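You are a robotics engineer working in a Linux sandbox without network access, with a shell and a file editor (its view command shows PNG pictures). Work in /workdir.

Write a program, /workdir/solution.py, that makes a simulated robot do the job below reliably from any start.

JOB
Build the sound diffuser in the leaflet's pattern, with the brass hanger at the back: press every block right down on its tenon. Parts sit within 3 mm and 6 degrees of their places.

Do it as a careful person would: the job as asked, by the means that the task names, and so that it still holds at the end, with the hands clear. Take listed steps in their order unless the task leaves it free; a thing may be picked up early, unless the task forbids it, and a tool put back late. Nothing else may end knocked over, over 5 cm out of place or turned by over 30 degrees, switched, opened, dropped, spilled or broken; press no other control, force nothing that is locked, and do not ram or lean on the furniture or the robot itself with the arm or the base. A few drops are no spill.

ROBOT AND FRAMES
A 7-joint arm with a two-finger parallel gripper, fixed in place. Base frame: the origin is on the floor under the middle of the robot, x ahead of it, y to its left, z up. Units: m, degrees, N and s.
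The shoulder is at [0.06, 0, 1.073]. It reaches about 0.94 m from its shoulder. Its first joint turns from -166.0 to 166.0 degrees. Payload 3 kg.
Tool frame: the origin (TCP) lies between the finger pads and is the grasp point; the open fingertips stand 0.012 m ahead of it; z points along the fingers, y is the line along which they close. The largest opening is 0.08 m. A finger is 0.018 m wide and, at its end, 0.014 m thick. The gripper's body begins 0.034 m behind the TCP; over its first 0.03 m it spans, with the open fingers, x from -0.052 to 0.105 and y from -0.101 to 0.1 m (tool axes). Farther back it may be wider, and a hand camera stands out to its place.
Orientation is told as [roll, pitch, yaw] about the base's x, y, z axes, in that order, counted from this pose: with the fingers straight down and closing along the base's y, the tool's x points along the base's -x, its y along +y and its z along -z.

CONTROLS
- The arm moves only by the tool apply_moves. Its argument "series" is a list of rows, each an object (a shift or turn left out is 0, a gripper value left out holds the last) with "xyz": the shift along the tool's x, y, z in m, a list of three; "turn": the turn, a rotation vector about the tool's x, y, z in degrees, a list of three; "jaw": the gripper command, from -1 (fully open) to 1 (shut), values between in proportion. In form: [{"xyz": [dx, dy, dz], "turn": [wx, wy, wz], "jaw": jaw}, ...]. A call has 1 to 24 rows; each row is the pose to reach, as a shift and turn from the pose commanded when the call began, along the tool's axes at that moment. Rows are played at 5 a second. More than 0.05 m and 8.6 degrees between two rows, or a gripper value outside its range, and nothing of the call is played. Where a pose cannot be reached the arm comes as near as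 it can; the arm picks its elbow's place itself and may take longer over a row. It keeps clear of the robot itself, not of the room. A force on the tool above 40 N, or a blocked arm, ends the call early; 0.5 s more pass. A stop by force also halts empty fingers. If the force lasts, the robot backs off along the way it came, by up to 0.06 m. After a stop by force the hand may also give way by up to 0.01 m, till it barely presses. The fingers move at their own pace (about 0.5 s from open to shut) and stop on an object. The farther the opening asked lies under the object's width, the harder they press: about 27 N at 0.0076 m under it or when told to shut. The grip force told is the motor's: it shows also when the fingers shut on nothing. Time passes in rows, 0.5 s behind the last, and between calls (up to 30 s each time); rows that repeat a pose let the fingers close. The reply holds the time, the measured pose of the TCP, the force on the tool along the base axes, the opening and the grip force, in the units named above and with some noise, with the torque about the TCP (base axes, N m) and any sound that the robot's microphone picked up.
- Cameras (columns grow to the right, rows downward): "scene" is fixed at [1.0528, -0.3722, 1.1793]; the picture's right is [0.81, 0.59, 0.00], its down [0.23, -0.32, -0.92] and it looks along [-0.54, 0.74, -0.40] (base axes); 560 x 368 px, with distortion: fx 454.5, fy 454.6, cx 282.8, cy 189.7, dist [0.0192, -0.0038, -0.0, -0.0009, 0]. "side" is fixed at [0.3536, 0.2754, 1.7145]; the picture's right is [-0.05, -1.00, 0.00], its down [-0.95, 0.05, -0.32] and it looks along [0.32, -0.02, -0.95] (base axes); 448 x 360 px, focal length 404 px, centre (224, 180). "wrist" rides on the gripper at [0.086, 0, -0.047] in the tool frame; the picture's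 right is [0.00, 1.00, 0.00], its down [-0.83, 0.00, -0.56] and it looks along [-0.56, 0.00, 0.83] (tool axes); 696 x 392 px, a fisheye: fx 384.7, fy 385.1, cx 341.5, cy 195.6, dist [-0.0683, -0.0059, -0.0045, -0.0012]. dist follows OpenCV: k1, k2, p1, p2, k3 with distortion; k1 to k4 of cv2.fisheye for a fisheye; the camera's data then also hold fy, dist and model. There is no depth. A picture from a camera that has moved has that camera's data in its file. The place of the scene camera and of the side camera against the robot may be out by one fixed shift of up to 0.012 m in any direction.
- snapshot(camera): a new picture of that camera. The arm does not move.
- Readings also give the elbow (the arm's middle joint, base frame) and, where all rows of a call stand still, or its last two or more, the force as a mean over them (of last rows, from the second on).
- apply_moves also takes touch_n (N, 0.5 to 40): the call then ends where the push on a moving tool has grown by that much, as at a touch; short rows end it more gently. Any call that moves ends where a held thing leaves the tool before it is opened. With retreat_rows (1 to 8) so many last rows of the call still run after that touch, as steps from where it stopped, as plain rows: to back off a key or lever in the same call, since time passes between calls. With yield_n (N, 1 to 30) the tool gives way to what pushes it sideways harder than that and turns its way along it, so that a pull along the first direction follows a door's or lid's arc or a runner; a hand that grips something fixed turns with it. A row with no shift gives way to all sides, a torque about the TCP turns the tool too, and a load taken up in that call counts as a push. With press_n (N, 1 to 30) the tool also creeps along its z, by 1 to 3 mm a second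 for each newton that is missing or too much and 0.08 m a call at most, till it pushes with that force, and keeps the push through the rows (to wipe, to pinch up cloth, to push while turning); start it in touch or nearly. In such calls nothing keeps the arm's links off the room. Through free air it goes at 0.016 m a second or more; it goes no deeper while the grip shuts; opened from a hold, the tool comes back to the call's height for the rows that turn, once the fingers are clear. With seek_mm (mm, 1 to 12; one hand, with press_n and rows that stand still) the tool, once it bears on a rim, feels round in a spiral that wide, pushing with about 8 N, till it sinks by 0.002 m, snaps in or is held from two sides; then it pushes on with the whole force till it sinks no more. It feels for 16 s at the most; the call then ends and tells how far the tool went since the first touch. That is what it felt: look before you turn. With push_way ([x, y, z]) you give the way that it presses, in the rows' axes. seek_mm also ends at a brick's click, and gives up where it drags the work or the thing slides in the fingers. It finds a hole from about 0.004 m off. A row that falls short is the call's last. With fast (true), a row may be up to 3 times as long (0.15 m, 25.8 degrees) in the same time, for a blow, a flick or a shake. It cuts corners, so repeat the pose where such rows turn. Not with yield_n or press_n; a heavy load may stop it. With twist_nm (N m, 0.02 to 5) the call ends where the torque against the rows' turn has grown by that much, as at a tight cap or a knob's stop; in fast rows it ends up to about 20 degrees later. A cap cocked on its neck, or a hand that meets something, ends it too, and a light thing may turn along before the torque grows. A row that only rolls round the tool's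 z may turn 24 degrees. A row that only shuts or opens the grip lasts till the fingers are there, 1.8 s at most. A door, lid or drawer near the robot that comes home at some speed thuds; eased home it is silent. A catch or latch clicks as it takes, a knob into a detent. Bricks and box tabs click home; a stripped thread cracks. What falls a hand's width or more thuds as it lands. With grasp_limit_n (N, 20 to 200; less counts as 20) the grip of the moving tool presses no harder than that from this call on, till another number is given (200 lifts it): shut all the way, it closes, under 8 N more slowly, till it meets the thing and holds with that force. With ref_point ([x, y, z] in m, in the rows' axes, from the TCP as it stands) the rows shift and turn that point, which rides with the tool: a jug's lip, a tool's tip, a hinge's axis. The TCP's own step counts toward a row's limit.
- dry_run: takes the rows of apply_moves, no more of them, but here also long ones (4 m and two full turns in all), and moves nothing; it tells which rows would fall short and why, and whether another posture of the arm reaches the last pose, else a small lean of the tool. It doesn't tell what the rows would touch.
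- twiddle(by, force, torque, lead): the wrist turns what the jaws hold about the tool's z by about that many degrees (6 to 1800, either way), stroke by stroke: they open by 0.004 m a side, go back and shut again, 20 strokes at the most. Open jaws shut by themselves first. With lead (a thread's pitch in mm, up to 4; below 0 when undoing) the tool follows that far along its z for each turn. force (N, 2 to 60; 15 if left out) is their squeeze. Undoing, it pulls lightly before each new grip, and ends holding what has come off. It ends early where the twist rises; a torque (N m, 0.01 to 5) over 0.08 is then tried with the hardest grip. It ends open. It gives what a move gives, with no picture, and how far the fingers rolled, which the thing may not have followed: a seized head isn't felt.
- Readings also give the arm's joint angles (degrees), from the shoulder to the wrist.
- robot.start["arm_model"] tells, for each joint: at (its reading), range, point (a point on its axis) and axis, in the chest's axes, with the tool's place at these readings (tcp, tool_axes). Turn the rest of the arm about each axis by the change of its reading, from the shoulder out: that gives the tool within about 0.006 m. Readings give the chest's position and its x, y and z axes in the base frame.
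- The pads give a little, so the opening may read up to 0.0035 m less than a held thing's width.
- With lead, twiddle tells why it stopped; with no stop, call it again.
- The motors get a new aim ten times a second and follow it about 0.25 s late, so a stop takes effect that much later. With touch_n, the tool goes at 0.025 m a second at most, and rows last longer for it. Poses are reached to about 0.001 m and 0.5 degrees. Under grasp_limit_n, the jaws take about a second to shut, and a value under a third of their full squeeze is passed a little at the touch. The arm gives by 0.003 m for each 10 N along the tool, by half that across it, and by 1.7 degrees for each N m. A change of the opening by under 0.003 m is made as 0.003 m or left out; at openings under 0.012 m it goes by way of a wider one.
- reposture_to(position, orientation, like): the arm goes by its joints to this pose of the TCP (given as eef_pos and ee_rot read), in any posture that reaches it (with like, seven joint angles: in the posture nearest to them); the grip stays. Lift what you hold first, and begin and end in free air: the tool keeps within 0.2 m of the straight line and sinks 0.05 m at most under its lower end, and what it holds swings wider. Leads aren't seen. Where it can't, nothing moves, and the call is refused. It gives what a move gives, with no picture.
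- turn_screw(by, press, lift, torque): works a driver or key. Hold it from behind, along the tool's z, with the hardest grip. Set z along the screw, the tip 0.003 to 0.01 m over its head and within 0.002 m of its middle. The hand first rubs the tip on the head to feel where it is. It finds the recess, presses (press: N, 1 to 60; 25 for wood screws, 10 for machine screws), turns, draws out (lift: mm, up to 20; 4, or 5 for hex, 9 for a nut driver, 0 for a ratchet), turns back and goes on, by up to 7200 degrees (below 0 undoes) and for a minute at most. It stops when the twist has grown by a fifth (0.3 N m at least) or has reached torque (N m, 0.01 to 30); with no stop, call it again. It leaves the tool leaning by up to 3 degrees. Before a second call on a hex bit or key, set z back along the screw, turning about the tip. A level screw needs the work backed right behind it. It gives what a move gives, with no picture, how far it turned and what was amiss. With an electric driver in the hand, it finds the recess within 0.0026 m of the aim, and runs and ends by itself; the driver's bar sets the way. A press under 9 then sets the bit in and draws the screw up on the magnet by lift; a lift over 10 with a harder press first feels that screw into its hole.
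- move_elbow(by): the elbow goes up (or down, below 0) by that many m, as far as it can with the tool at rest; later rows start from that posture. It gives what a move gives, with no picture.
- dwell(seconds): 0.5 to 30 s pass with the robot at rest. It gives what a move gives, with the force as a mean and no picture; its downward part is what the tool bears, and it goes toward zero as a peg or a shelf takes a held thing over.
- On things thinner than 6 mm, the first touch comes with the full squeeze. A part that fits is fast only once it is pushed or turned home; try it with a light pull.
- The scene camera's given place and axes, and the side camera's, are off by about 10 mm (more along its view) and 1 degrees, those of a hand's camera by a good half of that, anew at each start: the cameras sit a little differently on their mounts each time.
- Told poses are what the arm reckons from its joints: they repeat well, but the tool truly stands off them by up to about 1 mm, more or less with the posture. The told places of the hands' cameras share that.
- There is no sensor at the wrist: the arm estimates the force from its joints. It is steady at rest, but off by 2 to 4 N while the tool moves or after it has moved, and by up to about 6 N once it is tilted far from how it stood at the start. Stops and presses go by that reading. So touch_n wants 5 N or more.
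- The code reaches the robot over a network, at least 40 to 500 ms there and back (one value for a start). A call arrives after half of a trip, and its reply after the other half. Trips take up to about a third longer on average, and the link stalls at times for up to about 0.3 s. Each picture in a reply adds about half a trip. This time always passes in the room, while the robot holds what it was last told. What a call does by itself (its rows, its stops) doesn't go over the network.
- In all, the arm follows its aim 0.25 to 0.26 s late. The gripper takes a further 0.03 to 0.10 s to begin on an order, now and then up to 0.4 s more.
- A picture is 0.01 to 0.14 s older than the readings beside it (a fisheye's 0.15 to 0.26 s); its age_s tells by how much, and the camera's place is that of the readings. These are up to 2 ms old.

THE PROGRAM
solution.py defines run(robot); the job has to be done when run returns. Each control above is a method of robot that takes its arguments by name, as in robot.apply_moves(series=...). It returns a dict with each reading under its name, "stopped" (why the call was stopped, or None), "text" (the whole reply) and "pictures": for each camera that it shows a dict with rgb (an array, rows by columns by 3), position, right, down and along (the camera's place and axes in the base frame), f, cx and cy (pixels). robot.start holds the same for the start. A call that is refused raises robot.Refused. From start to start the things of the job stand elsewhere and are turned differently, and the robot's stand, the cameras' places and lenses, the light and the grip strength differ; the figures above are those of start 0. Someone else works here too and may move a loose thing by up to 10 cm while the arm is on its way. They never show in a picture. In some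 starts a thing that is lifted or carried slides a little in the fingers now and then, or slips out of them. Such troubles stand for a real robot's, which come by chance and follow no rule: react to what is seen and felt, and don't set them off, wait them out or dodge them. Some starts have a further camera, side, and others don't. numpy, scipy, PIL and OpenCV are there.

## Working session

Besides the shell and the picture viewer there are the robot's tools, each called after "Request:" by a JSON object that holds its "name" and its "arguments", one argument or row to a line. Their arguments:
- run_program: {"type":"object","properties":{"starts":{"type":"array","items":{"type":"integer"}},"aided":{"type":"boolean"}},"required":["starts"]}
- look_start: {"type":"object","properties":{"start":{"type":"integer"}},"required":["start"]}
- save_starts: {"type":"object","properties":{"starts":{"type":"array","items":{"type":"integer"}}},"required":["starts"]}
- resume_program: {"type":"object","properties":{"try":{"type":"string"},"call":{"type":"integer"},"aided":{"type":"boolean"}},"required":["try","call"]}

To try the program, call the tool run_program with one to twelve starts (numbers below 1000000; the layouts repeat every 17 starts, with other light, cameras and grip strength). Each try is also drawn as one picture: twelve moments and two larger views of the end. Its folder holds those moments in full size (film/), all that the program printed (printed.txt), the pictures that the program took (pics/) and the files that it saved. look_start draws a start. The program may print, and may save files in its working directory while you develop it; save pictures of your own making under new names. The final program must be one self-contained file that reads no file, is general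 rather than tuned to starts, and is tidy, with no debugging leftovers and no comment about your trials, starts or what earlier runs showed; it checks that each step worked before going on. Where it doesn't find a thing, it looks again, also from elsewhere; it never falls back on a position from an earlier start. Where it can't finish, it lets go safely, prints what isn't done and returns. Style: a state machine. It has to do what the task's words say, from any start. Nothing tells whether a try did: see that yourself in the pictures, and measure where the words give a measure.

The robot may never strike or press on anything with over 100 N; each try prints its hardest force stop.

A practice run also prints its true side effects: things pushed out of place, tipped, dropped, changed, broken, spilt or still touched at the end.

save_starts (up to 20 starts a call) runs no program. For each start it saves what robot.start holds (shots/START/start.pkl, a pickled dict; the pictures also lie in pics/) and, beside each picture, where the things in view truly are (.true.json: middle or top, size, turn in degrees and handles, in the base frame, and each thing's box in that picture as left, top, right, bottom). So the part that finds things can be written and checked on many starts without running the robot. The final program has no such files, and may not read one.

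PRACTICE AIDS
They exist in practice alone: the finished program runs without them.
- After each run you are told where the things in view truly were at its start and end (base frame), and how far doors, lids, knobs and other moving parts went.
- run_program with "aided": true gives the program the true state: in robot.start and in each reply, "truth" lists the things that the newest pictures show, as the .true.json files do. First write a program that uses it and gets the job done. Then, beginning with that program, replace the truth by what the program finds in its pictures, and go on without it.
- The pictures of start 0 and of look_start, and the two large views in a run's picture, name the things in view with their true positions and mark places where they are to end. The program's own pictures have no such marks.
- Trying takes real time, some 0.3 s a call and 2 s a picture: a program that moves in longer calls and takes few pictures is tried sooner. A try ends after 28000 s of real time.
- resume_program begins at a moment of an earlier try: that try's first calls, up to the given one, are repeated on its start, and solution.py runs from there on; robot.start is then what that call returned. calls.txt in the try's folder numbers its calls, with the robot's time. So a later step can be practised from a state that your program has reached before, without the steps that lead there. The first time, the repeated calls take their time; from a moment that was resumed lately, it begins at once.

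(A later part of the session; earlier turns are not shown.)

```bash
cd /workdir && cat p7.py
```

```text
# ---------------------------------------------------------------------------------------------
# The state machine
# ---------------------------------------------------------------------------------------------

# Views of the work: the spot to the right of and behind the base's middle, the camera's heading
# against the way to the back, its slant off the vertical, and its distance.
SURVEY_VIEWS = [(0, 0, -75, 22, 0.27), (0.26, 0, -60, 25, 0.30), (0.28, -0.03, 0, 5, 0.30), (0.26, 0, 75, 25, 0.30),
                (0, 0, 110, 10, 0.27), (0, 0, 0, 40, 0.30), (0, 0.2, 0, 48, 0.36), (0, 0, 0, 8, 0.25),
                (-0.26, 0, -70, 22, 0.30), (-0.28, -0.03, 0, 10, 0.32), (-0.26, 0, 70, 25, 0.30)]
# The tries at pressing a block home: the force, and the spot's distance from the middle of the top.
PRESSES = ((22, 0), (30, 0), (32, 0.008), (32, -0.008))


class State(Enum):
    FIND_BASE = auto()
    SURVEY = auto()
    SEARCH = auto()
    PLAN = auto()
    INSPECT = auto()
    APPROACH = auto()
    GRASP = auto()
    CARRY = auto()
    SET_DOWN = auto()
    INSERT = auto()
    PRESS = auto()
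    CHECK = auto()
    GIVE_UP = auto()
    DONE = auto()


class Builder:
    """Each state is the method of its name, which gives the next state."""
    MAX_SETBACKS, MAX_PLANS = 30, 130
    GUARD = 8.0

    def __init__(self, robot):
        self.robot = robot
        self.arm = Arm(robot)
        self.chain = self.arm.chain
        self.camera = Camera()
        self.bench = None
        self.move = None       # the move under way
        self.held = None       # its block, in the tool frame, while it is in the hand
        self.target = None     # where that block is to go
        self.cell = None
        self.doubts = []       # places where things weren't as expected
        self.inspected = []
        self.just_searched = False
        self.setbacks = self.plans = 0
        self.reason = ""

    def run(self, state=State.FIND_BASE):
        while state is not State.DONE:
            if self.setbacks > self.MAX_SETBACKS or self.plans > self.MAX_PLANS:
                state = self.fail("too many setbacks")
            try:
                state = getattr(self, state.name.lower())()
            except self.robot.Refused as refusal:
                state = State.DONE if state is State.GIVE_UP else self.fail(f"a call was refused: {refusal}")

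    # Helpers

    def fail(self, reason):
        self.reason = reason
        return State.GIVE_UP

    def setback(self, *places):
        """Notes that a step went wrong, and goes on to look at the places concerned."""
        self.setbacks += 1
        self.doubts += places
        if self.move:
            self.move.setbacks += 1
            self.move.block.setbacks += 1
        if self.held and self.holding():
            return State.CARRY
        if self.held:
            self.held = None
            self.arm.go(self.arm.aim.moved(0.06 * way_up(self.arm.aim)))
        return State.SEARCH

    def holding(self):
        return abs(self.arm.opening - self.move.width + 0.001) < 0.004

    def heading(self):
        return self.chain.split(self.arm.aim)[0]

    def boxes_at(self, tool):
        """The hand, and what it holds with room for that to slide down."""
        if self.held:
            return hand_boxes(tool, self.move.width) + [self.held.carried_by(tool).raised(slide) for slide in (0, -0.015)]
        return hand_boxes(tool, MAX_OPENING)

    def obstacles(self):
        bench = self.bench
        return bench.fixtures() + bench.tenons() + bench.loose + ([] if self.held else [bench.ceiling()])

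    def above(self, tool):
        return self.bench.clear_above(tool, self.boxes_at, self.obstacles())

    def travel(self, *ends):
        """Takes the hand and what it holds to the first of the poses that has a clear way. Tells whether it did."""
        routes = (self.bench.route(self.arm.aim, end, self.arm.joints, self.boxes_at, self.obstacles(), bool(self.held))
                  for end in ends)
        route = next(filter(None, routes), None)
        if route is None or not self.arm.play(route):
            return False
        self.arm.raise_elbow()
        return True

    def look(self):
        return View(self.arm.picture(), self.camera, self.arm.pose, self.arm.opening)

    def look_from(self, requests):
        """Pictures for the (target, heading, slant, distance) that the arm can get to, with open fingers."""
        self.arm.go(self.above(self.arm.aim))
        self.arm.set_jaws(MAX_OPENING)
        poses = [self.bench.viewpoint(*request) for request in requests]
        return [self.look() for pose in poses if pose and self.travel(pose)]

    def look_all_over(self, attempt):
        """The survey's pictures, from other places at each attempt."""
        base, back = self.bench.base, heading_of(self.bench.base.axes[:, 1])
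        wider, turned = ((1.0, 0), (1.4, 30), (0.6, -30))[attempt]
        return self.look_from([(base.to_world([u * wider, v, 0]), back + heading + turned, slant, distance + 0.02 * attempt)
                               for u, v, heading, slant, distance in SURVEY_VIEWS])

    def take_stock(self, views):
        """Keeps the loose blocks that the views bear out or don't show, and looks for the rest."""
        bench = self.bench
        for block in list(bench.loose):
            others = bench.assembly() + bench.others(block)
            if colour_share(block, views, others)[1] >= 20:
                settled = settle(block, views, others)
                before, after = evidence(block, views, others), evidence(settled, views, others)
                if max(before, after) < 0.42:
                    bench.loose.remove(block)
                elif after > before + 0.1:
                    block.move_to(settled)
        bench.loose += find_blocks(views, bench.base, bench.ground, bench.assembly()[1:] + bench.loose, bench.furniture())
        for block in bench.loose:
            read_ends(block, views, bench.assembly() + bench.others(block))

    def measure_held(self, view):
        others = self.bench.assembly() + self.bench.loose
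        held = fit_in_hand(self.held, view, others)
        if held:
            block = held.carried_by(view.tool)
            read_ends(block, [view], others)
            self.held = block.carried_by(view.tool.inverse())
        return held is not None

    def let_go(self, opening):
        """Opens the fingers, and gives the block where it was left."""
        block = self.held.carried_by(self.arm.pose)
        self.arm.set_jaws(opening)
        self.held = None
        return block

    # States

    def find_base(self):
        scene = self.robot.start["pictures"]["scene"]
        hint = scene["position"] + scene["along"] * (BENCH_HEIGHTS.mean() - scene["position"][2]) / scene["along"][2]
        for radius, aside in itertools.product((0.5, 0.4, 0.6), (0, -20, 20, -45, 45)):
            bearing = self.chain.bearing(hint) + aside
            self.arm.go(Pose(self.chain.shoulder + towards(bearing) * radius, tool_axes(bearing, 8)))
            base = spot_base(self.look())
            if base:
                self.bench = Bench(self.chain, base)
                return State.SURVEY
        return self.fail("the base wasn't found")

    def survey(self):
        bench, views = self.bench, []
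        for attempt in range(3):
            views += self.look_all_over(attempt)
            base = calibrate(self.camera, bench.base, views)
            leaflet = base and find_leaflet(views, base)
            if not leaflet:
                continue
            bench.base, bench.leaflet = base, leaflet
            self.take_stock(views)
            bench.pattern = read_pattern(views, leaflet, bench.loose) or {}
            if bench.pattern:
                bench.ground = Ground(views, bench.base, bench.assembly() + bench.loose)
                return State.SEARCH if bench.lacking() else State.PLAN
        return self.fail("the base couldn't be measured or the leaflet couldn't be read")

    def search(self):
        bench = self.bench
        places = []
        for place in self.doubts:
            if all(np.linalg.norm((place - other)[:2]) > 0.1 for other in places):
                places.append(np.r_[place[:2], bench.base.origin[2]])
        self.doubts, self.move, self.just_searched = [], None, True
        views = self.look_from([(place, self.chain.bearing(place) + turned + 15 * (self.setbacks % 3 - 1), slant, 0.3)
                                for place in places for turned, slant in ((-70, 25), (0, 10), (0, 35), (80, 25))])
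        for attempt in range(4):
            if views:
                self.take_stock(views)
            if attempt == 3 or views and not bench.lacking():
                return State.PLAN
            views += self.look_all_over(attempt)

    def plan(self):
        bench = self.bench
        self.plans += 1
        if not bench.due_cells():
            return State.CHECK
        if self.block_to_inspect():
            return State.INSPECT
        self.move = bench.next_move(self.heading())
        if self.move:
            return State.APPROACH
        if self.just_searched:
            return self.fail("no block of the next step can be found and taken up")
        return self.setback()

    def block_to_inspect(self):
        colour = self.bench.pattern[self.bench.due_cells()[0]]
        return next((block for block in self.bench.loose if block.colour == colour and not block.upright()
                     and not block.ends_known and block not in self.inspected), None)

    def inspect(self):
        """Looks at a lying block's ends for the mortise."""
        bench, block = self.bench, self.block_to_inspect()
        self.inspected.append(block)
        others = bench.assembly() + bench.others(block)
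        ends = [(block.to_world(UP * end * block.half[2]), heading_of(-end * block.axes[:, 2])) for end in (-1, 1)]
        for face, heading in sorted(ends, key=lambda end: abs(wrap(end[1] - self.chain.bearing(block.origin)))):
            pose = not block.ends_known and bench.viewpoint(face, heading, 48, 0.28, others + [bench.leaflet])
            if pose and self.travel(pose):
                view = self.look()
                if evidence(block, [view], others) > 0.35:
                    read_ends(block, [view], others)
        return State.PLAN

    def approach(self):
        """Goes over the block, and checks that it and its neighbours are where they were."""
        bench, move, block = self.bench, self.move, self.move.block
        poses = [self.above(move.tool.moved(-back * move.tool.axes[:, 2])) for back in (0.07, 0.03, 0)]
        if not self.travel(*sorted(poses, key=lambda pose: self.chain.posture(pose) is None)):
            return self.setback(block.origin)
        self.arm.set_jaws(MAX_OPENING)
        view = self.look()
        others = bench.assembly() + bench.others(block)
        seen = fit(block, outline_of(others, 14), [view], freedom_of(0.005, 0.005, yaw=6))
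        if evidence(seen, [view], others) < (0.2 if self.just_searched else 0.35):
            return self.setback(block.origin)
        for other in [] if self.just_searched else bench.others(block):
            share, count = colour_share(other, [view], bench.assembly() + bench.others(other))
            if count >= 12 and share < 0.5:
                return self.setback(other.origin)
        self.just_searched = False
        block.move_to(seen)
        if read_ends(block, [view], others):
            return State.PLAN
        room = gaps(hand_boxes(move.tool, move.opening), bench.fixtures() + bench.others(block),
                    bench.RISE * way_up(move.tool)).min()
        return State.GRASP if room > 0.001 else State.PLAN

    def grasp(self):
        move, arm = self.move, self.arm
        arm.set_jaws(move.opening)
        if not (self.travel(self.above(move.tool)) and arm.go(move.tool, touch_n=self.GUARD)):
            return self.setback(move.block.origin)
        arm.set_jaws(0.0)
        if not self.holding():
            arm.set_jaws(move.opening)
            return self.setback(move.block.origin)
        self.held = move.held().moved(-move.tool.to_local(arm.pose.origin) * [1, 0, 1])
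        self.bench.loose.remove(move.block)
        return State.CARRY

    def carry(self):
        """Lifts the block, sees how it sits in the hand, and takes it to where it is to go."""
        bench, move = self.bench, self.move
        self.arm.go(self.above(self.arm.aim))
        if not self.holding():
            return self.setback(self.arm.pose.origin)
        seen = self.measure_held(self.look())
        self.cell = self.target = None
        if move.purpose is Purpose.MOUNT and seen and move.setbacks < 2:
            ways = [way for way in bench.mountings(self.held, self.heading(), bench.loose, 0.001) if not way[3]]
            if ways:
                _, self.cell, self.target, _ = ways[0]
        for purpose, gap in itertools.product((move.purpose, Purpose.PARK), (bench.LEAST_GAP, 0.0)):
            self.target = self.target or bench.resting_place(replace(move, purpose=purpose), self.held, gap)
        self.target = self.target or move.block
        self.held.setbacks += self.target is move.block or move.purpose is Purpose.MOUNT and not self.cell
        if not self.travel(self.above(self.target @ self.held.inverse())) or not self.holding():
            move.keep_clear += (self.target,)
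            return self.setback(self.arm.pose.origin)
        return State.INSERT if self.cell else State.SET_DOWN

    def set_down(self):
        arm = self.arm
        self.measure_held(self.look())
        goal = self.target @ self.held.inverse()
        arm.go(goal.raised(arm.aim.origin[2] - goal.origin[2]))
        if self.holding() and arm.go(goal.raised(0.005), touch_n=self.GUARD):
            arm.go(goal.raised(-0.009), step=0.002, touch_n=6)
        if not (self.holding() and arm.stopped and arm.miss(goal)[0] < 0.007):
            self.move.keep_clear += (self.target,)
            return self.setback(goal.origin)
        block = self.let_go(self.move.opening)
        self.bench.loose.append(block.moved(UP * (self.target.origin[2] - block.origin[2]), block.lean()))
        arm.go(self.above(arm.aim))
        return State.PLAN

    def insert(self):
        """Lines the block up with its tenon and pushes it on."""
        bench, arm = self.bench, self.arm
        quarter = 90 * round(heading_of(self.target.axes[:, 0] @ bench.base.axes) / 90)
        for _ in range(3):
            view = self.look()
            if not self.measure_held(view):
                return self.setback(arm.pose.origin)
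            bench.refit_base([view], bench.loose + [self.held.carried_by(view.tool)])
            self.target = bench.seated(self.cell).moved(rotation=UP * quarter)
            goal = self.target @ self.held.inverse()
            over = self.above(goal)
            shift, angle = np.linalg.norm((over.origin - arm.pose.origin)[:2]), arm.miss(over)[1]
            arm.go(over)
            if shift < 0.003 and angle < 2:
                break
        ready = goal.raised(TENON_HEIGHT + 0.004)
        if not (self.holding() and arm.go(ready, touch_n=self.GUARD)):
            return self.setback(goal.origin)
        arm.snaps = 0

        def proud():
            return arm.pose.origin[2] - goal.origin[2]

        arm.go(goal, step=0.001, touch_n=12)
        if self.holding() and proud() > TENON_HEIGHT - 0.005:
            arm.play([arm.aim] * 3, press_n=14, seek_mm=4, push_way=(-UP @ arm.aim.axes).tolist())
        if not self.holding() or proud() > TENON_HEIGHT - 0.005:
            return self.setback(goal.origin)
        self.let_go(RELEASE_OPENING)
        return State.PRESS

    def press(self):
        """Presses the block home with the shut fingers, harder and at other spots till it snaps."""
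        bench, arm = self.bench, self.arm
        top = self.target.to_world(UP * self.target.half[2])
        bench.mounted.append(self.cell)
        arm.go(self.above(arm.aim))
        arm.set_jaws(0.0)
        touching = bench.pressing(top, self.heading())
        if touching and self.travel(self.above(touching)):
            for force, aside in PRESSES:
                spot = touching.moved(aside * towards(self.heading()))
                arm.go(spot.raised(0.013))
                arm.go(spot.raised(-0.018), step=0.0012, touch_n=force)
                proud = arm.pose.origin[2] - touching.origin[2]
                if arm.snaps or proud < -0.005:
                    break
            arm.go(self.above(arm.aim))
            if -0.005 < proud < (0.005 if arm.snaps else 0.0012):
                self.move = None
                return State.PLAN
        bench.mounted.pop()
        return self.setback(top)

    def check(self):
        """Looks the diffuser over from above, which also leaves the hand clear of it."""
        bench = self.bench
        back = heading_of(bench.base.axes[:, 1])
        views = self.look_from([(bench.base.origin, back + turned, 3, 0.34) for turned in (-60, 60, 0)])
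        bench.refit_base(views, [])
        boxes = bench.assembly()
        missing = [cell for cell, block in zip(bench.mounted, boxes[1:])
                   if colour_share(block, views, [box for box in boxes if box is not block])[0] < 0.5]
        if missing:
            bench.mounted = [cell for cell in bench.mounted if cell not in missing]
            return self.setback(bench.base.origin)
        print("The diffuser is built: all 16 blocks are pressed home.")
        return State.DONE

    def give_up(self):
        if self.held:
            goal = self.move.block @ self.held.inverse()
            self.travel(self.above(goal))
            self.arm.go(self.arm.aim.raised(goal.origin[2] - self.arm.aim.origin[2]), touch_n=self.GUARD)
            self.let_go(self.move.opening)
        if self.bench:
            self.arm.go(self.above(self.arm.aim).raised(0.05))
        free = self.bench and [f"{colour} at row {row + 1}, column {column + 1}" for (row, column), colour
                               in self.bench.pattern.items() if (row, column) not in self.bench.mounted]
        print(f"Stopped, as {self.reason}. Not mounted: {'; '.join(free) if free else 'all blocks'}.")
        return State.DONE


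def run(robot):
    Builder(robot).run()
```

```bash
cd /workdir && cat p6.py; cat t_route.py; cat inj.py; cat dbg.py; cat rep.py
```

```text
# ---------------------------------------------------------------------------------------------
# Planning
# ---------------------------------------------------------------------------------------------

GRIP_DEPTHS = (0.025, 0.018, 0.009)  # of the TCP under the block's top
FINGERTIP_DEPTH, LAST_RESORT = -0.002, 3.0  # the grip for a block between other things, and its cost
GRIP_PITCHES = (0, -12, 12, -25, 25, -35, 35, -45, 45, -55, 55)


class Purpose(Enum):
    MOUNT = auto()    # onto a tenon
    PREPARE = auto()  # to where, or into the pose in which, it can be taken on from
    PARK = auto()     # out of the hand's way


@dataclass(eq=False)
class Move:
    """One trip of a block in the hand."""
    block: Block
    grip: Pose              # the tool in the block's frame
    width: float            # between the pads
    up: np.ndarray          # the direction in the tool frame that is to point up at the end
    purpose: Purpose
    cost: float
    keep_clear: tuple = ()  # boxes that the block must not be put into
    setbacks: int = 0

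    @property
    def tool(self):
        return self.block @ self.grip

    @property
    def opening(self):
        return self.width + 0.012

    def held(self):
        return self.block.placed(self.grip.inverse())


@functools.lru_cache(None)
def level_moves(colour, vertical, flipped):
    """The moves of a block that rests with one of its axes vertical. Deep grips cost less, as they hold better."""
    block = Block.of(colour, np.zeros(3), turn([180 * flipped, 0, 0]) @ np.roll(np.eye(3), 2 - vertical, 0))
    top = block.half[vertical]
    deepest = min(GRIP_DEPTHS[0], 2 * top - FINGERTIP - 0.005)
    carrying, useful = [], []
    for along, side, pitch in itertools.product({0, 1, 2} - {vertical}, (-1, 1), GRIP_PITCHES):
        across = 3 - along - vertical
        forward, reach, width = block.axes[:, along] * side, block.half[along], 2 * block.half[across]
        axes, leaning = tool_axes(heading_of(forward), pitch), np.sign(pitch) * forward

        def add(moves, offset, depth, up, purpose, cost):
            tool = Pose(UP * (top - min(depth, deepest)) + forward * offset, axes)
            floor = Box(-up * (0.5 + np.abs(up @ block.axes) @ block.half), block.axes, np.full(3, 0.5))
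            if width < 0.06 and gaps(body_boxes(tool), [block, floor.grown(0.004)]).min() > 0:
                moves.append(Move(block, block.inverse() @ tool, width, up @ axes, purpose, cost + 0.5 * (across == 2)))

        for depth in {min(depth, deepest) for depth in GRIP_DEPTHS}:
            cost = 0.5 * (deepest - depth) / (deepest - GRIP_DEPTHS[-1])
            for offset in (0, reach - 0.02, 0.02 - reach) if reach > 0.025 else (0,):
                add(carrying, offset, depth, UP, Purpose.PREPARE, cost + abs(pitch) / 100 + 8 * abs(offset))
            if block.upright() and abs(pitch) < 15:
                add(useful, 0, depth, UP, Purpose.MOUNT, cost + abs(pitch) / 40)
        if abs(pitch) < 30:
            add(carrying, 0, FINGERTIP_DEPTH, UP, Purpose.PREPARE, LAST_RESORT + abs(pitch) / 100)
        if abs(pitch) > 20 and leaning @ block.axes[:, 2] > block.axes[2, 2] + 0.5:
            for depth, cost in ((0.017, 0.0), (0.011, 0.3), (0.005, 0.9)):
                add(useful, np.sign(pitch) * (reach - depth), depth, leaning, Purpose.PREPARE, cost + abs(abs(pitch) - 45) / 60)
    return carrying, useful


def moves_of(block):
    """All ways to take up a block, as moves that only carry it, and as those that get it on."""
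    vertical = np.argmax(np.abs(block.axes[2]))
    return [[replace(move, block=block) for move in moves]
            for moves in level_moves(block.colour, vertical, block.axes[2, vertical] < 0)]


class Bench:
    """What is known about the work, and the moves that this allows."""
    LEAST_GAP = 0.003
    RISE = 0.15

    def __init__(self, chain, base):
        self.chain = chain
        self.base = base
        self.leaflet = box_between((-0.5, 0.22, -0.03), (0.5, 0.5, 0.28), base)
        self.stand = box_between(chain.shoulder - [0.2, 0.2, 1.0], chain.shoulder + [0.2, 0.2, 0])
        self.ground = None
        self.pattern = {}
        self.mounted = []
        self.loose = []
        self.chance = np.random.default_rng(0)  # varies the grip on a block that gave trouble

    # What stands where

    def seated(self, cell, base=None):
        """The block of a cell where it belongs."""
        pose = cell_pose(base or self.base, cell).raised(HEIGHTS[self.pattern[cell]] / 2)
        return Block.of(self.pattern[cell], pose.origin, pose.axes)

    def assembly(self, base=None):
        return [base_box(base or self.base)] + [self.seated(cell, base) for cell in self.mounted]

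    def tenons(self):
        half = TENON_WIDTH / 2
        return [box_between((-half, -half, 0), (half, half, TENON_HEIGHT), cell_pose(self.base, cell))
                for cell in self.pattern if cell not in self.mounted]

    def furniture(self):
        ground = [self.ground.mat, self.ground.table] if self.ground else []
        return [self.leaflet, self.stand, base_box(self.base)] + ground

    def fixtures(self):
        return self.furniture() + [self.seated(cell) for cell in self.mounted]

    def ceiling(self):
        """The space that a block might take up unbeknown."""
        (left, right), (front, back) = WORK_AREA
        return box_between((left, front, -0.05), (right, back, max(HEIGHTS.values()) - BASE_THICKNESS), self.base)

    def others(self, block):
        return [other for other in self.loose if other is not block]

    def due_cells(self):
        """The free cells of the leaflet's current step."""
        for colour in HEIGHTS:
            cells = [cell for cell in self.pattern if self.pattern[cell] == colour and cell not in self.mounted]
            if cells:
                return cells
        return []

    def lacking(self):
        """The colours of which not all blocks are accounted for."""
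        colours = [block.colour for block in self.loose] + [self.pattern[cell] for cell in self.mounted]
        return [colour for colour in HEIGHTS if colours.count(colour) < GRID]

    def refit_base(self, views, others):
        """Follows the base, which has some play in its stops."""
        def edges_of(base, view):
            boxes = self.assembly(base)
            found = [rim_edges(base, view, boxes[1:] + others)]
            for block in boxes[1:]:
                points, directions, _ = box_edges(block, view, 7, BEVEL)
                seen = view.sees(points, boxes + others, -0.0005) & (points[:, 2] > block.origin[2])
                found.append((points[seen], directions[seen], np.full(seen.sum(), 0.6)))
            return tuple(np.concatenate(part) for part in zip(*found))

        self.base = fit(self.base, edges_of, views, freedom_of(0.003, 0.003, yaw=1.2))
        return support(self.base, edges_of, views)[0]

    # Where the hand can go

    def arm_boxes(self, tool, opening):
        """The hand and the forearm at a pose; None unless the arm reaches it, and comes from above."""
        joints = self.chain.posture(tool)
        if joints is None or self.chain.solve(tool.raised(0.1), joints, True) is None:
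            return None
        return hand_boxes(tool, opening) + [self.chain.forearm(joints)]

    def obstruction(self, tool, opening, fixed, loose, load=(), least_gap=LEAST_GAP):
        """The loose blocks in the arm's way down to a pose, and a cost; None if moving them won't do."""
        rise = self.RISE * way_up(tool)
        if gaps(hand_boxes(tool, opening), fixed, rise).min() < least_gap:
            return None
        boxes = self.arm_boxes(tool, opening)
        if boxes is None or gaps(boxes[-1:], fixed, rise).min() < least_gap:
            return None
        room = gaps(boxes + list(load), loose, rise).min(0) if loose else np.zeros(0)
        blockers = [block for block, gap in zip(loose, room) if gap < least_gap]
        least = np.r_[room[room >= least_gap], gaps(boxes, fixed, rise).min()].min()
        return blockers, 1.1 * len(blockers) + 0.4 * max(0.0, 1 - least / 0.008)

    def is_clear(self, tool, opening, obstacles, least_gap=LEAST_GAP):
        return self.obstruction(tool, opening, obstacles, [], (), least_gap) is not None

    def turning(self, tool, heading):
        """A small cost for turning the hand to a pose from a heading, and for twisting the wrist."""
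        own = self.chain.split(tool)[0]
        return (abs(own - heading) + abs(own - self.chain.bearing(tool.origin))) / 2000

    def options(self, moves, heading):
        """The moves that only loose blocks obstruct, as (cost, move, those blocks), the cheapest first."""
        fixed, found = self.fixtures() + self.tenons(), []
        for move in moves:
            core = move.block.grown(-0.008)  # whatever is over it rests on the block
            verdict = self.obstruction(move.tool, move.opening, fixed, self.others(move.block), [core])
            if verdict:
                cost = move.cost + verdict[1] + self.turning(move.tool, heading)
                cost += move.block.setbacks * self.chance.uniform(0.2, 0.6)
                found.append((cost, move, verdict[0]))
        return sorted(found, key=lambda entry: entry[0])

    def mountings(self, held, heading, loose, least_gap=LEAST_GAP):
        """The ways to mount a block held thus, as (cost, cell, seated block, blocks in the way)."""
        fixed, found = self.fixtures(), []
        for cell, quarter in itertools.product(self.due_cells(), (0, 90, 180, 270)):
            seated = self.seated(cell).moved(rotation=UP * quarter)
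            tool = seated @ held.inverse()
            verdict = self.obstruction(tool, RELEASE_OPENING, fixed, loose, [seated], least_gap)
            if verdict:
                found.append((verdict[1] + self.turning(tool, heading), cell, seated, verdict[0]))
        return sorted(found, key=lambda entry: entry[0])

    def pressing(self, point, heading):
        """The most upright clear pose in which the shut fingers touch a point with their lowest part, or None."""
        changes = lattice((0, -8, 8, -16, 16), range(-180, 180, 15))
        for pitch, turned in sorted(changes, key=lambda change: np.abs(change) @ [30, 1]):
            axes = tool_axes(heading + turned, pitch)
            tool = Pose(point - axes @ [-0.008 * np.sign(pitch), 0, FINGERTIP], axes)
            if self.is_clear(tool.raised(0.005), 0.0, self.fixtures() + self.loose):
                return tool
        return None

    def spots(self, block, others):
        """Places to put a block down, the roomiest first."""
        points = plan_points(self.base, *(np.arange(low, high, 0.01) for low, high in WORK_AREA)).reshape(-1, 3)
        radius, edge = self.chain.distance(points), self.ground.edge_distance(points)
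        room = np.abs(self.base.to_local(points))[:, :2].max(1) - 1.5 * PITCH
        for other in others:
            local = other.to_local(np.c_[points[:, :2], np.full(len(points), other.origin[2])])
            room = np.minimum(room, np.linalg.norm(np.maximum(np.abs(local) - other.half, 0), axis=1) + BLOCK_WIDTH / 2)
        off_rim = np.abs((np.abs(self.ground.mat.to_local(points)) - self.ground.mat.half)[:, :2].max(1))
        merit = (np.minimum(room, 0.15) + 0.9 * np.minimum(edge, 0.09) - 0.6 * np.maximum(np.abs(radius - 0.58) - 0.12, 0)
                 - 0.04 * np.linalg.norm(points - block.origin, axis=1))
        merit[(edge < 0.043) | (off_rim < 0.031) | (room < 0.06) | (np.abs(radius - 0.58) > 0.2)] = -np.inf
        while merit.max() > -np.inf:
            best = points[merit.argmax()]
            merit[np.linalg.norm(points - best, axis=1) < 0.025] = -np.inf
            yield best

    def can_get_on(self, block, solid, slack):
        """Whether the next step with a block could be taken at once, with a grip not much worse than the best."""
        useful = moves_of(block)[1]
        least = min(move.cost for move in useful)
        return any(self.is_clear(move.tool, move.opening, solid) for move in useful if move.cost < least + slack)

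    def hemmed_in(self, block):
        """Whether the blocks that are mounted before this one would keep the hand from it."""
        solid = self.fixtures() + [self.seated(cell) for cell, colour in self.pattern.items()
                                   if HEIGHTS[colour] <= HEIGHTS[block.colour]]
        return not any(self.is_clear(move.tool, move.opening, solid)
                       for move in moves_of(block)[0] if move.cost < LAST_RESORT)

    def is_awry(self, block):
        """Whether a block leans or rests on something else than the ground."""
        return np.linalg.norm(block.lean()) > 12 or block.origin[2] - block.rise() > self.ground.mat_top + 0.006

    def resting_place(self, move, held, least_gap=LEAST_GAP):
        """The block where a move can put it down, or None."""
        others = self.others(move.block)
        solid = self.fixtures() + self.tenons() + others
        standing = [self.leaflet] + self.assembly() + others + list(move.keep_clear)
        turned = held.carried_by(move.tool).moved(rotation=swing(move.tool.axes @ move.up, UP))
        level = turned.moved(rotation=turned.lean())
        square = heading_of(self.base.axes[:, 0]) - heading_of(level.axes[:, np.argmin(np.abs(level.axes[2]))])
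        turns = sorted(wrap(square + np.arange(0, 360, 30)), key=abs)
        spots = list(itertools.islice(self.spots(move.block, others), 60))
        demands = ((0.008, 0.25, spots[:20]), (0.0, 0.25, spots), (0.0, 1.2, spots))
        for margin, slack, spot, angle in ((margin, slack, spot, angle) for margin, slack, some in demands
                                           for spot in some for angle in turns):
            block = self.ground.rest(level.moved(spot - level.origin, UP * angle))
            if block is None or gaps([block], standing, self.RISE * UP).min() < 0.015:
                continue
            tool = block @ held.inverse()
            if (gaps(body_boxes(tool), solid, self.RISE * UP).min() > margin
                    and self.is_clear(tool, move.opening, solid, least_gap)
                    and (move.purpose is Purpose.PARK or self.can_get_on(block, solid, slack)) and not self.hemmed_in(block)):
                return block
        return None

    def clear_above(self, tool, boxes_at, obstacles):
        """The lowest pose above tool at which the boxes keep well clear of the obstacles."""
        return tool.moved(way_up(tool) * lift_needed(boxes_at(tool), obstacles, way_up(tool)))

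    def hazard(self, poses):
        """How likely a block that slips on this way is to tumble far, and off the bench."""
        points = np.array([pose.origin for pose in poses])
        return (points[:, 2] - self.ground.table_top) ** 2 @ (1 + 10 * np.exp(-self.ground.edge_distance(points) / 0.06))

    def route(self, start, end, joints, boxes_at, obstacles, loaded):
        """The poses of a clear way that the arm can follow, or None. A load goes the least hazardous way."""
        def lifted(detour):
            path = [start] + self.chain.through([start, *detour, end], 0.027, pause=False)
            lifts = [lift_needed(boxes_at(a), obstacles, UP, b.origin - a.origin) for a, b in zip(path, path[1:])]
            apart = np.abs(np.arange(len(path))[:, None] - np.arange(len(lifts)) - 0.5) - 0.5
            path = [pose.raised(max(lift, 0)) for pose, lift in zip(path, (lifts - 0.02 * apart).max(1))]
            return self.chain.through([start, path[0]]) + path[1:] + [path[-1]] + self.chain.through([path[-1], end])

        halfway = self.chain.blend(start, end, [0.5])[0]
        sideways = towards(heading_of(end.origin - start.origin) + 90)
        detours = [[halfway.moved(sideways * aside)] for aside in (0, -0.06, 0.06, -0.12, 0.12, -0.2, 0.2)]
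        posture = self.chain.posture(end)
        if posture is not None:
            detours.insert(1, [self.chain.forward(between)[0] for between in np.linspace(joints, posture, 7)[1:-1]])
        ways = sorted(map(lifted, detours), key=self.hazard) if loaded else map(lifted, detours)
        return next((way for way in ways if self.chain.can_follow(way, joints)), None)

    def viewpoint(self, target, heading, slant, distance, clear_of=()):
        """A pose from which the camera looks at target about as asked, past the given boxes; or None."""
        obstacles = self.fixtures() + [self.ceiling()]
        changes = lattice((0, 8, 16, -8, -16), (0, -0.04, 0.04), (0, 15, -15, 30, -30))
        for more_slant, farther, turned in sorted(changes, key=lambda change: np.abs(change / [8, 0.04, 15]).sum()):
            axes = tool_axes(heading + turned, CAMERA_SLANT - 7 - slant - more_slant)
            back = turn(UP * (heading + turned)) @ turn([0, -slant - more_slant, 0]) @ UP * (distance + farther)
            tool = Pose(target + back - axes @ CAMERA_PLACE, axes)
            sight = [Box(target + 0.03 * unit(back), np.eye(3), np.full(3, 0.014))]
            if (self.is_clear(tool.raised(-0.02), MAX_OPENING, obstacles)
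                    and (not clear_of or gaps(sight, clear_of, back).min() > 0)):
                return tool
        return None

    # What to do next

    def next_move(self, heading):
        """A move that brings the leaflet's current step on, or None."""
        misplaced = [block for block in self.loose if self.is_awry(block) or self.hemmed_in(block)]
        move = self.clear_away(misplaced, (), heading, 2)
        if move:
            return move
        due = self.seated(self.due_cells()[0])
        held = due.placed(Pose(UP * (due.half[2] - GRIP_DEPTHS[-1]), FINGERS_DOWN).inverse())
        for _, _, seated, blockers in self.mountings(held, heading, self.loose):
            if not blockers:
                break
            move = self.clear_away(blockers, (seated, *hand_boxes(seated @ held.inverse(), MAX_OPENING)), heading, 1)
            if move:
                return move
        moves = []
        for block in self.loose:
            if block.colour == due.colour:
                carrying, useful = moves_of(block)
                extra, least = 0 if block.upright() else 1, min(move.cost for move in useful)
                moves += [replace(move, cost=move.cost + extra + least + 1.2) for move in carrying]
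                if block.ends_known or block.upright():
                    moves += [replace(move, cost=move.cost + extra) for move in useful]
        return self.first_possible(moves, heading, 2)

    def clear_away(self, blockers, keep_clear, heading, depth):
        moves = [replace(move, purpose=Purpose.PARK, keep_clear=keep_clear)
                 for block in blockers for move in moves_of(block)[0]]
        return self.first_possible(moves, heading, depth)

    def first_possible(self, moves, heading, depth):
        """The cheapest of the moves that can be made, or else a move that clears the way for one."""
        def mountable(move):
            return any(not blockers for *_, blockers in self.mountings(move.held(), heading, self.others(move.block)))

        options = ((move, blockers) for _, move, blockers in self.options(moves, heading)
                   if move.purpose is not Purpose.MOUNT or mountable(move))
        for move, blockers in itertools.islice(options, 6 + 7 * depth):
            if blockers:
                way = move.keep_clear + tuple(self.arm_boxes(move.tool, move.opening))
                move = depth and self.clear_away(blockers, way, heading, depth - 1)
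            elif move.purpose is not Purpose.MOUNT:
                move = self.resting_place(move, move.held()) and move
            if move:
                return move
        return None
exec(open('/workdir/rp.py').read())
_ECHO=False
def tryit(b,end):
    t=time.time(); w=b.bench.route(b.arm.aim,end,b.arm.joints,b.boxes_at,b.obstacles(),bool(b.held)); t=time.time()-t
    if not w: return None,t
    P=np.array([p.origin for p in [b.arm.aim]+w]); st=np.linalg.norm(np.diff(P,axis=0),axis=1).max()
    an=max(np.linalg.norm(turn_between(a.axes,c.axes)) for a,c in zip([b.arm.aim]+w,w))
    fine=b.chain.through(w,.004,1.,False); g=min(gaps(b.boxes_at(p),b.obstacles()).min() for p in fine[::2])
    low=min(x.origin[2]-x.rise() for x in b.boxes_at(b.arm.aim))-b.arm.aim.origin[2]+.015
    return (len(w),st,an,g,P[:,2]+low-.748),t
if __name__=='__main__':
    b=thaw('017_start0',26,'approach'); print(tryit(b,b.above(b.move.tool)))
    b=thaw('017_start11',222,'carry'); print(tryit(b,b.above(b.target@b.held.inverse())))
    b=thaw('017_start15',10**6,'plan'); m=b.bench.next_move(b.heading()); print(m and (m.purpose,m.cost,m.block.colour))
    for run in sys.argv[1:]:
        S=states(run); rec=load(run)[1]
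        for k,(n,name,data) in enumerate(S[:-1]):
            if name=='carry' and S[k+1][1] in('insert','set_down'):
                a=thaw(run,S[k+1][0],S[k+1][1]); end=a.arm.aim
                r=rec[n][2]; a.arm._note(r); a.arm.aim=a.arm.pose; a.arm.aim=a.above(a.arm.aim)
                res,t=tryit(a,end); old=0
                x=rec[n+2]; old=max(r['eef_pos'][2]-row['xyz'][2]*0+(a.arm.aim.axes@row['xyz'])[2] for row in x[1]['series'])-r['eef_pos'][2]
                print(a.held.colour[0],'%.1fs'%t,res and 'n%d step%.3f ang%.1f gap%.3f max%d mean%d oldlevel%d'%(res[0],res[1],res[2],res[3],res[4].max()*1e3,res[4].mean()*1e3,(res[4][0]+old)*1e3))
DROP = 0.25
_rng = np.random.default_rng(int(time.time() * 1000) % 2**32 ^ os.getpid())
_left = [None]
_carry = Builder.carry
def _c(s):
    _left[0] = int(_rng.integers(2, 28)) if _rng.random() < DROP and s.setbacks < 12 else None
    r = _carry(s); _left[0] = None
    return r
Builder.carry = _c
_get = Recorder.__getattr__
def _g(s, name):
    f = _get(s, name)
    if name != 'apply_moves' or _left[0] is None: return f
    def call(**kw):
        rows = kw['series']; k = _left[0]
        if k is None or k >= len(rows):
            if k is not None: _left[0] -= len(rows)
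            return f(**kw)
        _left[0] = None
        f(series=rows[:k] + [dict(r, jaw=-0.35) for r in rows[k:k + 2]])
        r = dict(f(series=[{'jaw': 1.0}])); r['stopped'] = 'injected'
        s.rec[-1][2]['stopped'] = 'injected'
        log('     INJECTED drop at z%.3f' % r['eef_pos'][2])
        return r
    return call
Recorder.__getattr__ = _g


# ======== development tail ========
import pickle, time, traceback
_LOG = []
def log(*a):
    _LOG.append(' '.join(str(x) for x in a))
    if _ECHO: print(_LOG[-1])
_ECHO = False
def mm(v, d=1): return '[' + ' '.join('%.*f' % (d, x) for x in np.ravel(v) * 1000) + ']'
def dg(v, d=1): return '[' + ' '.join('%.*f' % (d, x) for x in np.ravel(v)) + ']'
class Recorder:
    def __init__(s, robot):
        s.robot, s.start, s.Refused, s.rec, s.truth, s.n = robot, robot.start, robot.Refused, [], None, 0
    def __getattr__(s, name):
        def call(**kw):
            r = getattr(s.robot, name)(**kw); s.n += 1
            keep = dict(r)
            if r.get('pictures'):
                keep['pictures'] = {k: dict(p, rgb=cv2.imencode('.png', p['rgb'])[1]) for k, p in r['pictures'].items()}
            s.rec.append((name, kw, keep))
            if r.get('truth'): s.truth = r['truth']
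            if name != 'snapshot':
                opts = {k: v for k, v in kw.items() if k not in ('series', 'push_way')}
                heard = [l for l in r['text'].split('\n') if l.startswith('heard')]
                if r['stopped'] or heard or (opts and name != 'move_elbow' and opts != {'touch_n': 8.0}):
                    log('     call', s.n, name, opts, 'z%.4f' % r['eef_pos'][2], 'F', dg(r['force']), 'w%.4f' % r['gripper_width'], (r['stopped'] or '').replace('the force on the tool changed by as much as was asked; the commanded pose now lies on the row\'s line, as far along as the tool got', 'touch')[:150], *heard)
            return r
        return call
import io, zlib, os
_STATES = []
class _Pk(pickle.Pickler):
    def persistent_id(s, o):
        if isinstance(o, Recorder): return ('robot',)
        if isinstance(o, Enum): return ('enum', type(o).__name__, o.name)
        if isinstance(o, type) and globals().get(o.__name__) is o and o.__module__ == Builder.__module__: return ('cls', o.__name__)
class _Un(pickle.Unpickler):
    def persistent_load(s, p):
        return s.robot if p[0] == 'robot' else globals()[p[1]][p[2]] if p[0] == 'enum' else globals()[p[1]]
def freeze(b):
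    f = io.BytesIO(); _Pk(f).dump(b); return zlib.compress(f.getvalue(), 1)
def unfreeze(data, robot):
    u = _Un(io.BytesIO(zlib.decompress(data))); u.robot = robot; b = u.load()
    if 'arm_model' in robot.start:
        for k, v in vars(Builder(robot)).items(): vars(b).setdefault(k, v)
    return b
def _wrap(name):
    f = getattr(Builder, name)
    def g(s):
        _STATES.append((s.robot.n, name, freeze(s)))
        t = time.time(); nxt = f(s); B = s.bench; x = ''
        uv = lambda p: mm(B.base.to_local(p), 0)
        if name == 'plan' and nxt is State.APPROACH:
            m = s.move; h, l = s.chain.split(m.tool); x = '%s %s%s %s h%d p%d cost%.1f' % (m.purpose.name, m.block.colour, '' if m.block.upright() else '_', uv(m.block.origin), h, l[1], m.cost)
        if name == 'carry' and s.held: x = 'to %s %s' % (s.cell, uv(s.target.origin))
        if name in ('survey', 'search') and B: x = 'lacking %s ' % B.lacking() + ' '.join(b.colour[0] + ('' if b.upright() else '_') + ('' if b.ends_known else '?') + uv(b.origin) + ('L%d' % np.linalg.norm(b.lean()) if np.linalg.norm(b.lean()) > 3 else '') for b in B.loose)
        if name == 'survey': x += ' cam %s %s cast %s' % (mm(s.camera.mount.origin), dg(turn_between(np.eye(3), s.camera.mount.axes)), dg(s.camera.cast, 2))
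        log('%s>%s #%d %.0fs q%s' % (name.upper(), nxt.name, s.robot.n, time.time() - t, dg(s.arm.joints[2:6], 0)), x)
        return nxt
    setattr(Builder, name, g)
for _s in State:
    if _s is not State.DONE: _wrap(_s.name.lower())
def _spy(owner, name, say):
    f = getattr(owner, name) if owner else globals()[name]
    def g(*a, **k):
        before = say(None, *a) ; r = f(*a, **k); t = say((before, r), *a)
        if t: log('   ', t)
        return r
    setattr(owner, name, g) if owner else globals().__setitem__(name, g)
_spy(None, 'fit_in_hand', lambda r, held, view, others: r and ('hand ' + ('NONE' if r[1] is None else '%s d%s rot%s ev%.2f' % (mm(r[1].origin), mm(r[1].origin - held.origin), dg(turn_between(held.axes, r[1].axes)), evidence(r[1].carried_by(view.tool), [view], others)))))
_spy(Bench, 'refit_base', lambda r, B, *a: B.base if r is None else 'base d%s yaw%.2f sup%.2f' % (mm(r[0].to_local(B.base.origin)[:2]), turn_between(r[0].axes, B.base.axes)[2], r[1]))
_spy(Bench, 'route', lambda r, *a: r and r[1] is None and 'NO ROUTE')
_spy(Builder, 'setback', lambda r, s, *a: r and 'SETBACK %d at line %s' % (s.setbacks, traceback.extract_stack()[-3].name + str(traceback.extract_stack()[-3].lineno)))
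def run(robot):
    rec = Recorder(robot); t = time.time()
    if 'RESUME' in globals():
        n, name, data = [s for s in pickle.load(open('/workdir/runs/%s/states.pkl' % RESUME[0], 'rb')) if s[0] == RESUME[1]][RESUME[2] if len(RESUME) > 2 else -1]
        rec.start = dict(pickle.load(open('/workdir/runs/%s/rec.pkl' % RESUME[0], 'rb'))[0]); b = unfreeze(data, rec); first = State[name.upper()]
    else: b = Builder(rec); first = State.FIND_BASE
    try: SCRIPT(b) if 'SCRIPT' in globals() else b.run(first)
    except Exception:
        log(traceback.format_exc()); print(traceback.format_exc()[-600:])
    print('mounted', b.bench and len(b.bench.mounted), 'setbacks', b.setbacks, 'plans', b.plans, 'calls', rec.n, 'real %.0f' % (time.time() - t))
    pickle.dump(_STATES, open('states.pkl', 'wb'))
    open('log.txt', 'w').write('\n'.join(_LOG) + '\n')
    pickle.dump((dict(rec.start), rec.rec), open('rec.pkl', 'wb'))
import sys,glob,re
# rep.py RUN [ctx]: setbacks with context, and insert/press statistics
ctx=int(sys.argv[2]) if len(sys.argv)>2 else 4
for d in sorted(glob.glob(f'/workdir/runs/{sys.argv[1]}*')):
    L=open(d+'/log.txt').read().split('\n'); print('==',d.split('/')[-1], re.search(r'cam .*',' '.join(l for l in L if l.startswith('SURVEY'))+' cam -').group(0)[:50])
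    print('  '+' '.join((lambda m:m[1][:2].lower()+':'+m[2][0]+('_' if m[2][-1]=='_' else '')+(m[3] if abs(int(m[3]))>4 else '') if m[1]!='MOUNT' else m[2][0].upper()+(m[3] if abs(int(m[3]))>4 else ''))(m) if m else '!' for l in L for m in [re.search(r'(MOUNT|PARK|PREPARE) (\w+) .* p(-?\d+)',l)] if m or 'SETBACK' in l))
    ins=[l for l in L if "'touch_n': 12" in l]; print('  ins stops',sum('stopped' in l for l in ins),'of',len(ins),'seeks',sum('seek_mm' in l for l in L),'2nd press',sum("'touch_n': 30" in l for l in L),'snaps',sum('snap' in l for l in L),'heard',[l.split('heard')[-1] for l in L if 'heard' in l and 'snap' not in l])
    last=-9
    for i,l in enumerate(L):
        if ctx and ('SETBACK' in l or 'Traceback' in l or 'force on the tool' in l):
            for k in range(max(i-ctx,last+1),i+2): print('   ',k,L[k].strip()[:170])
            last=i+1
```

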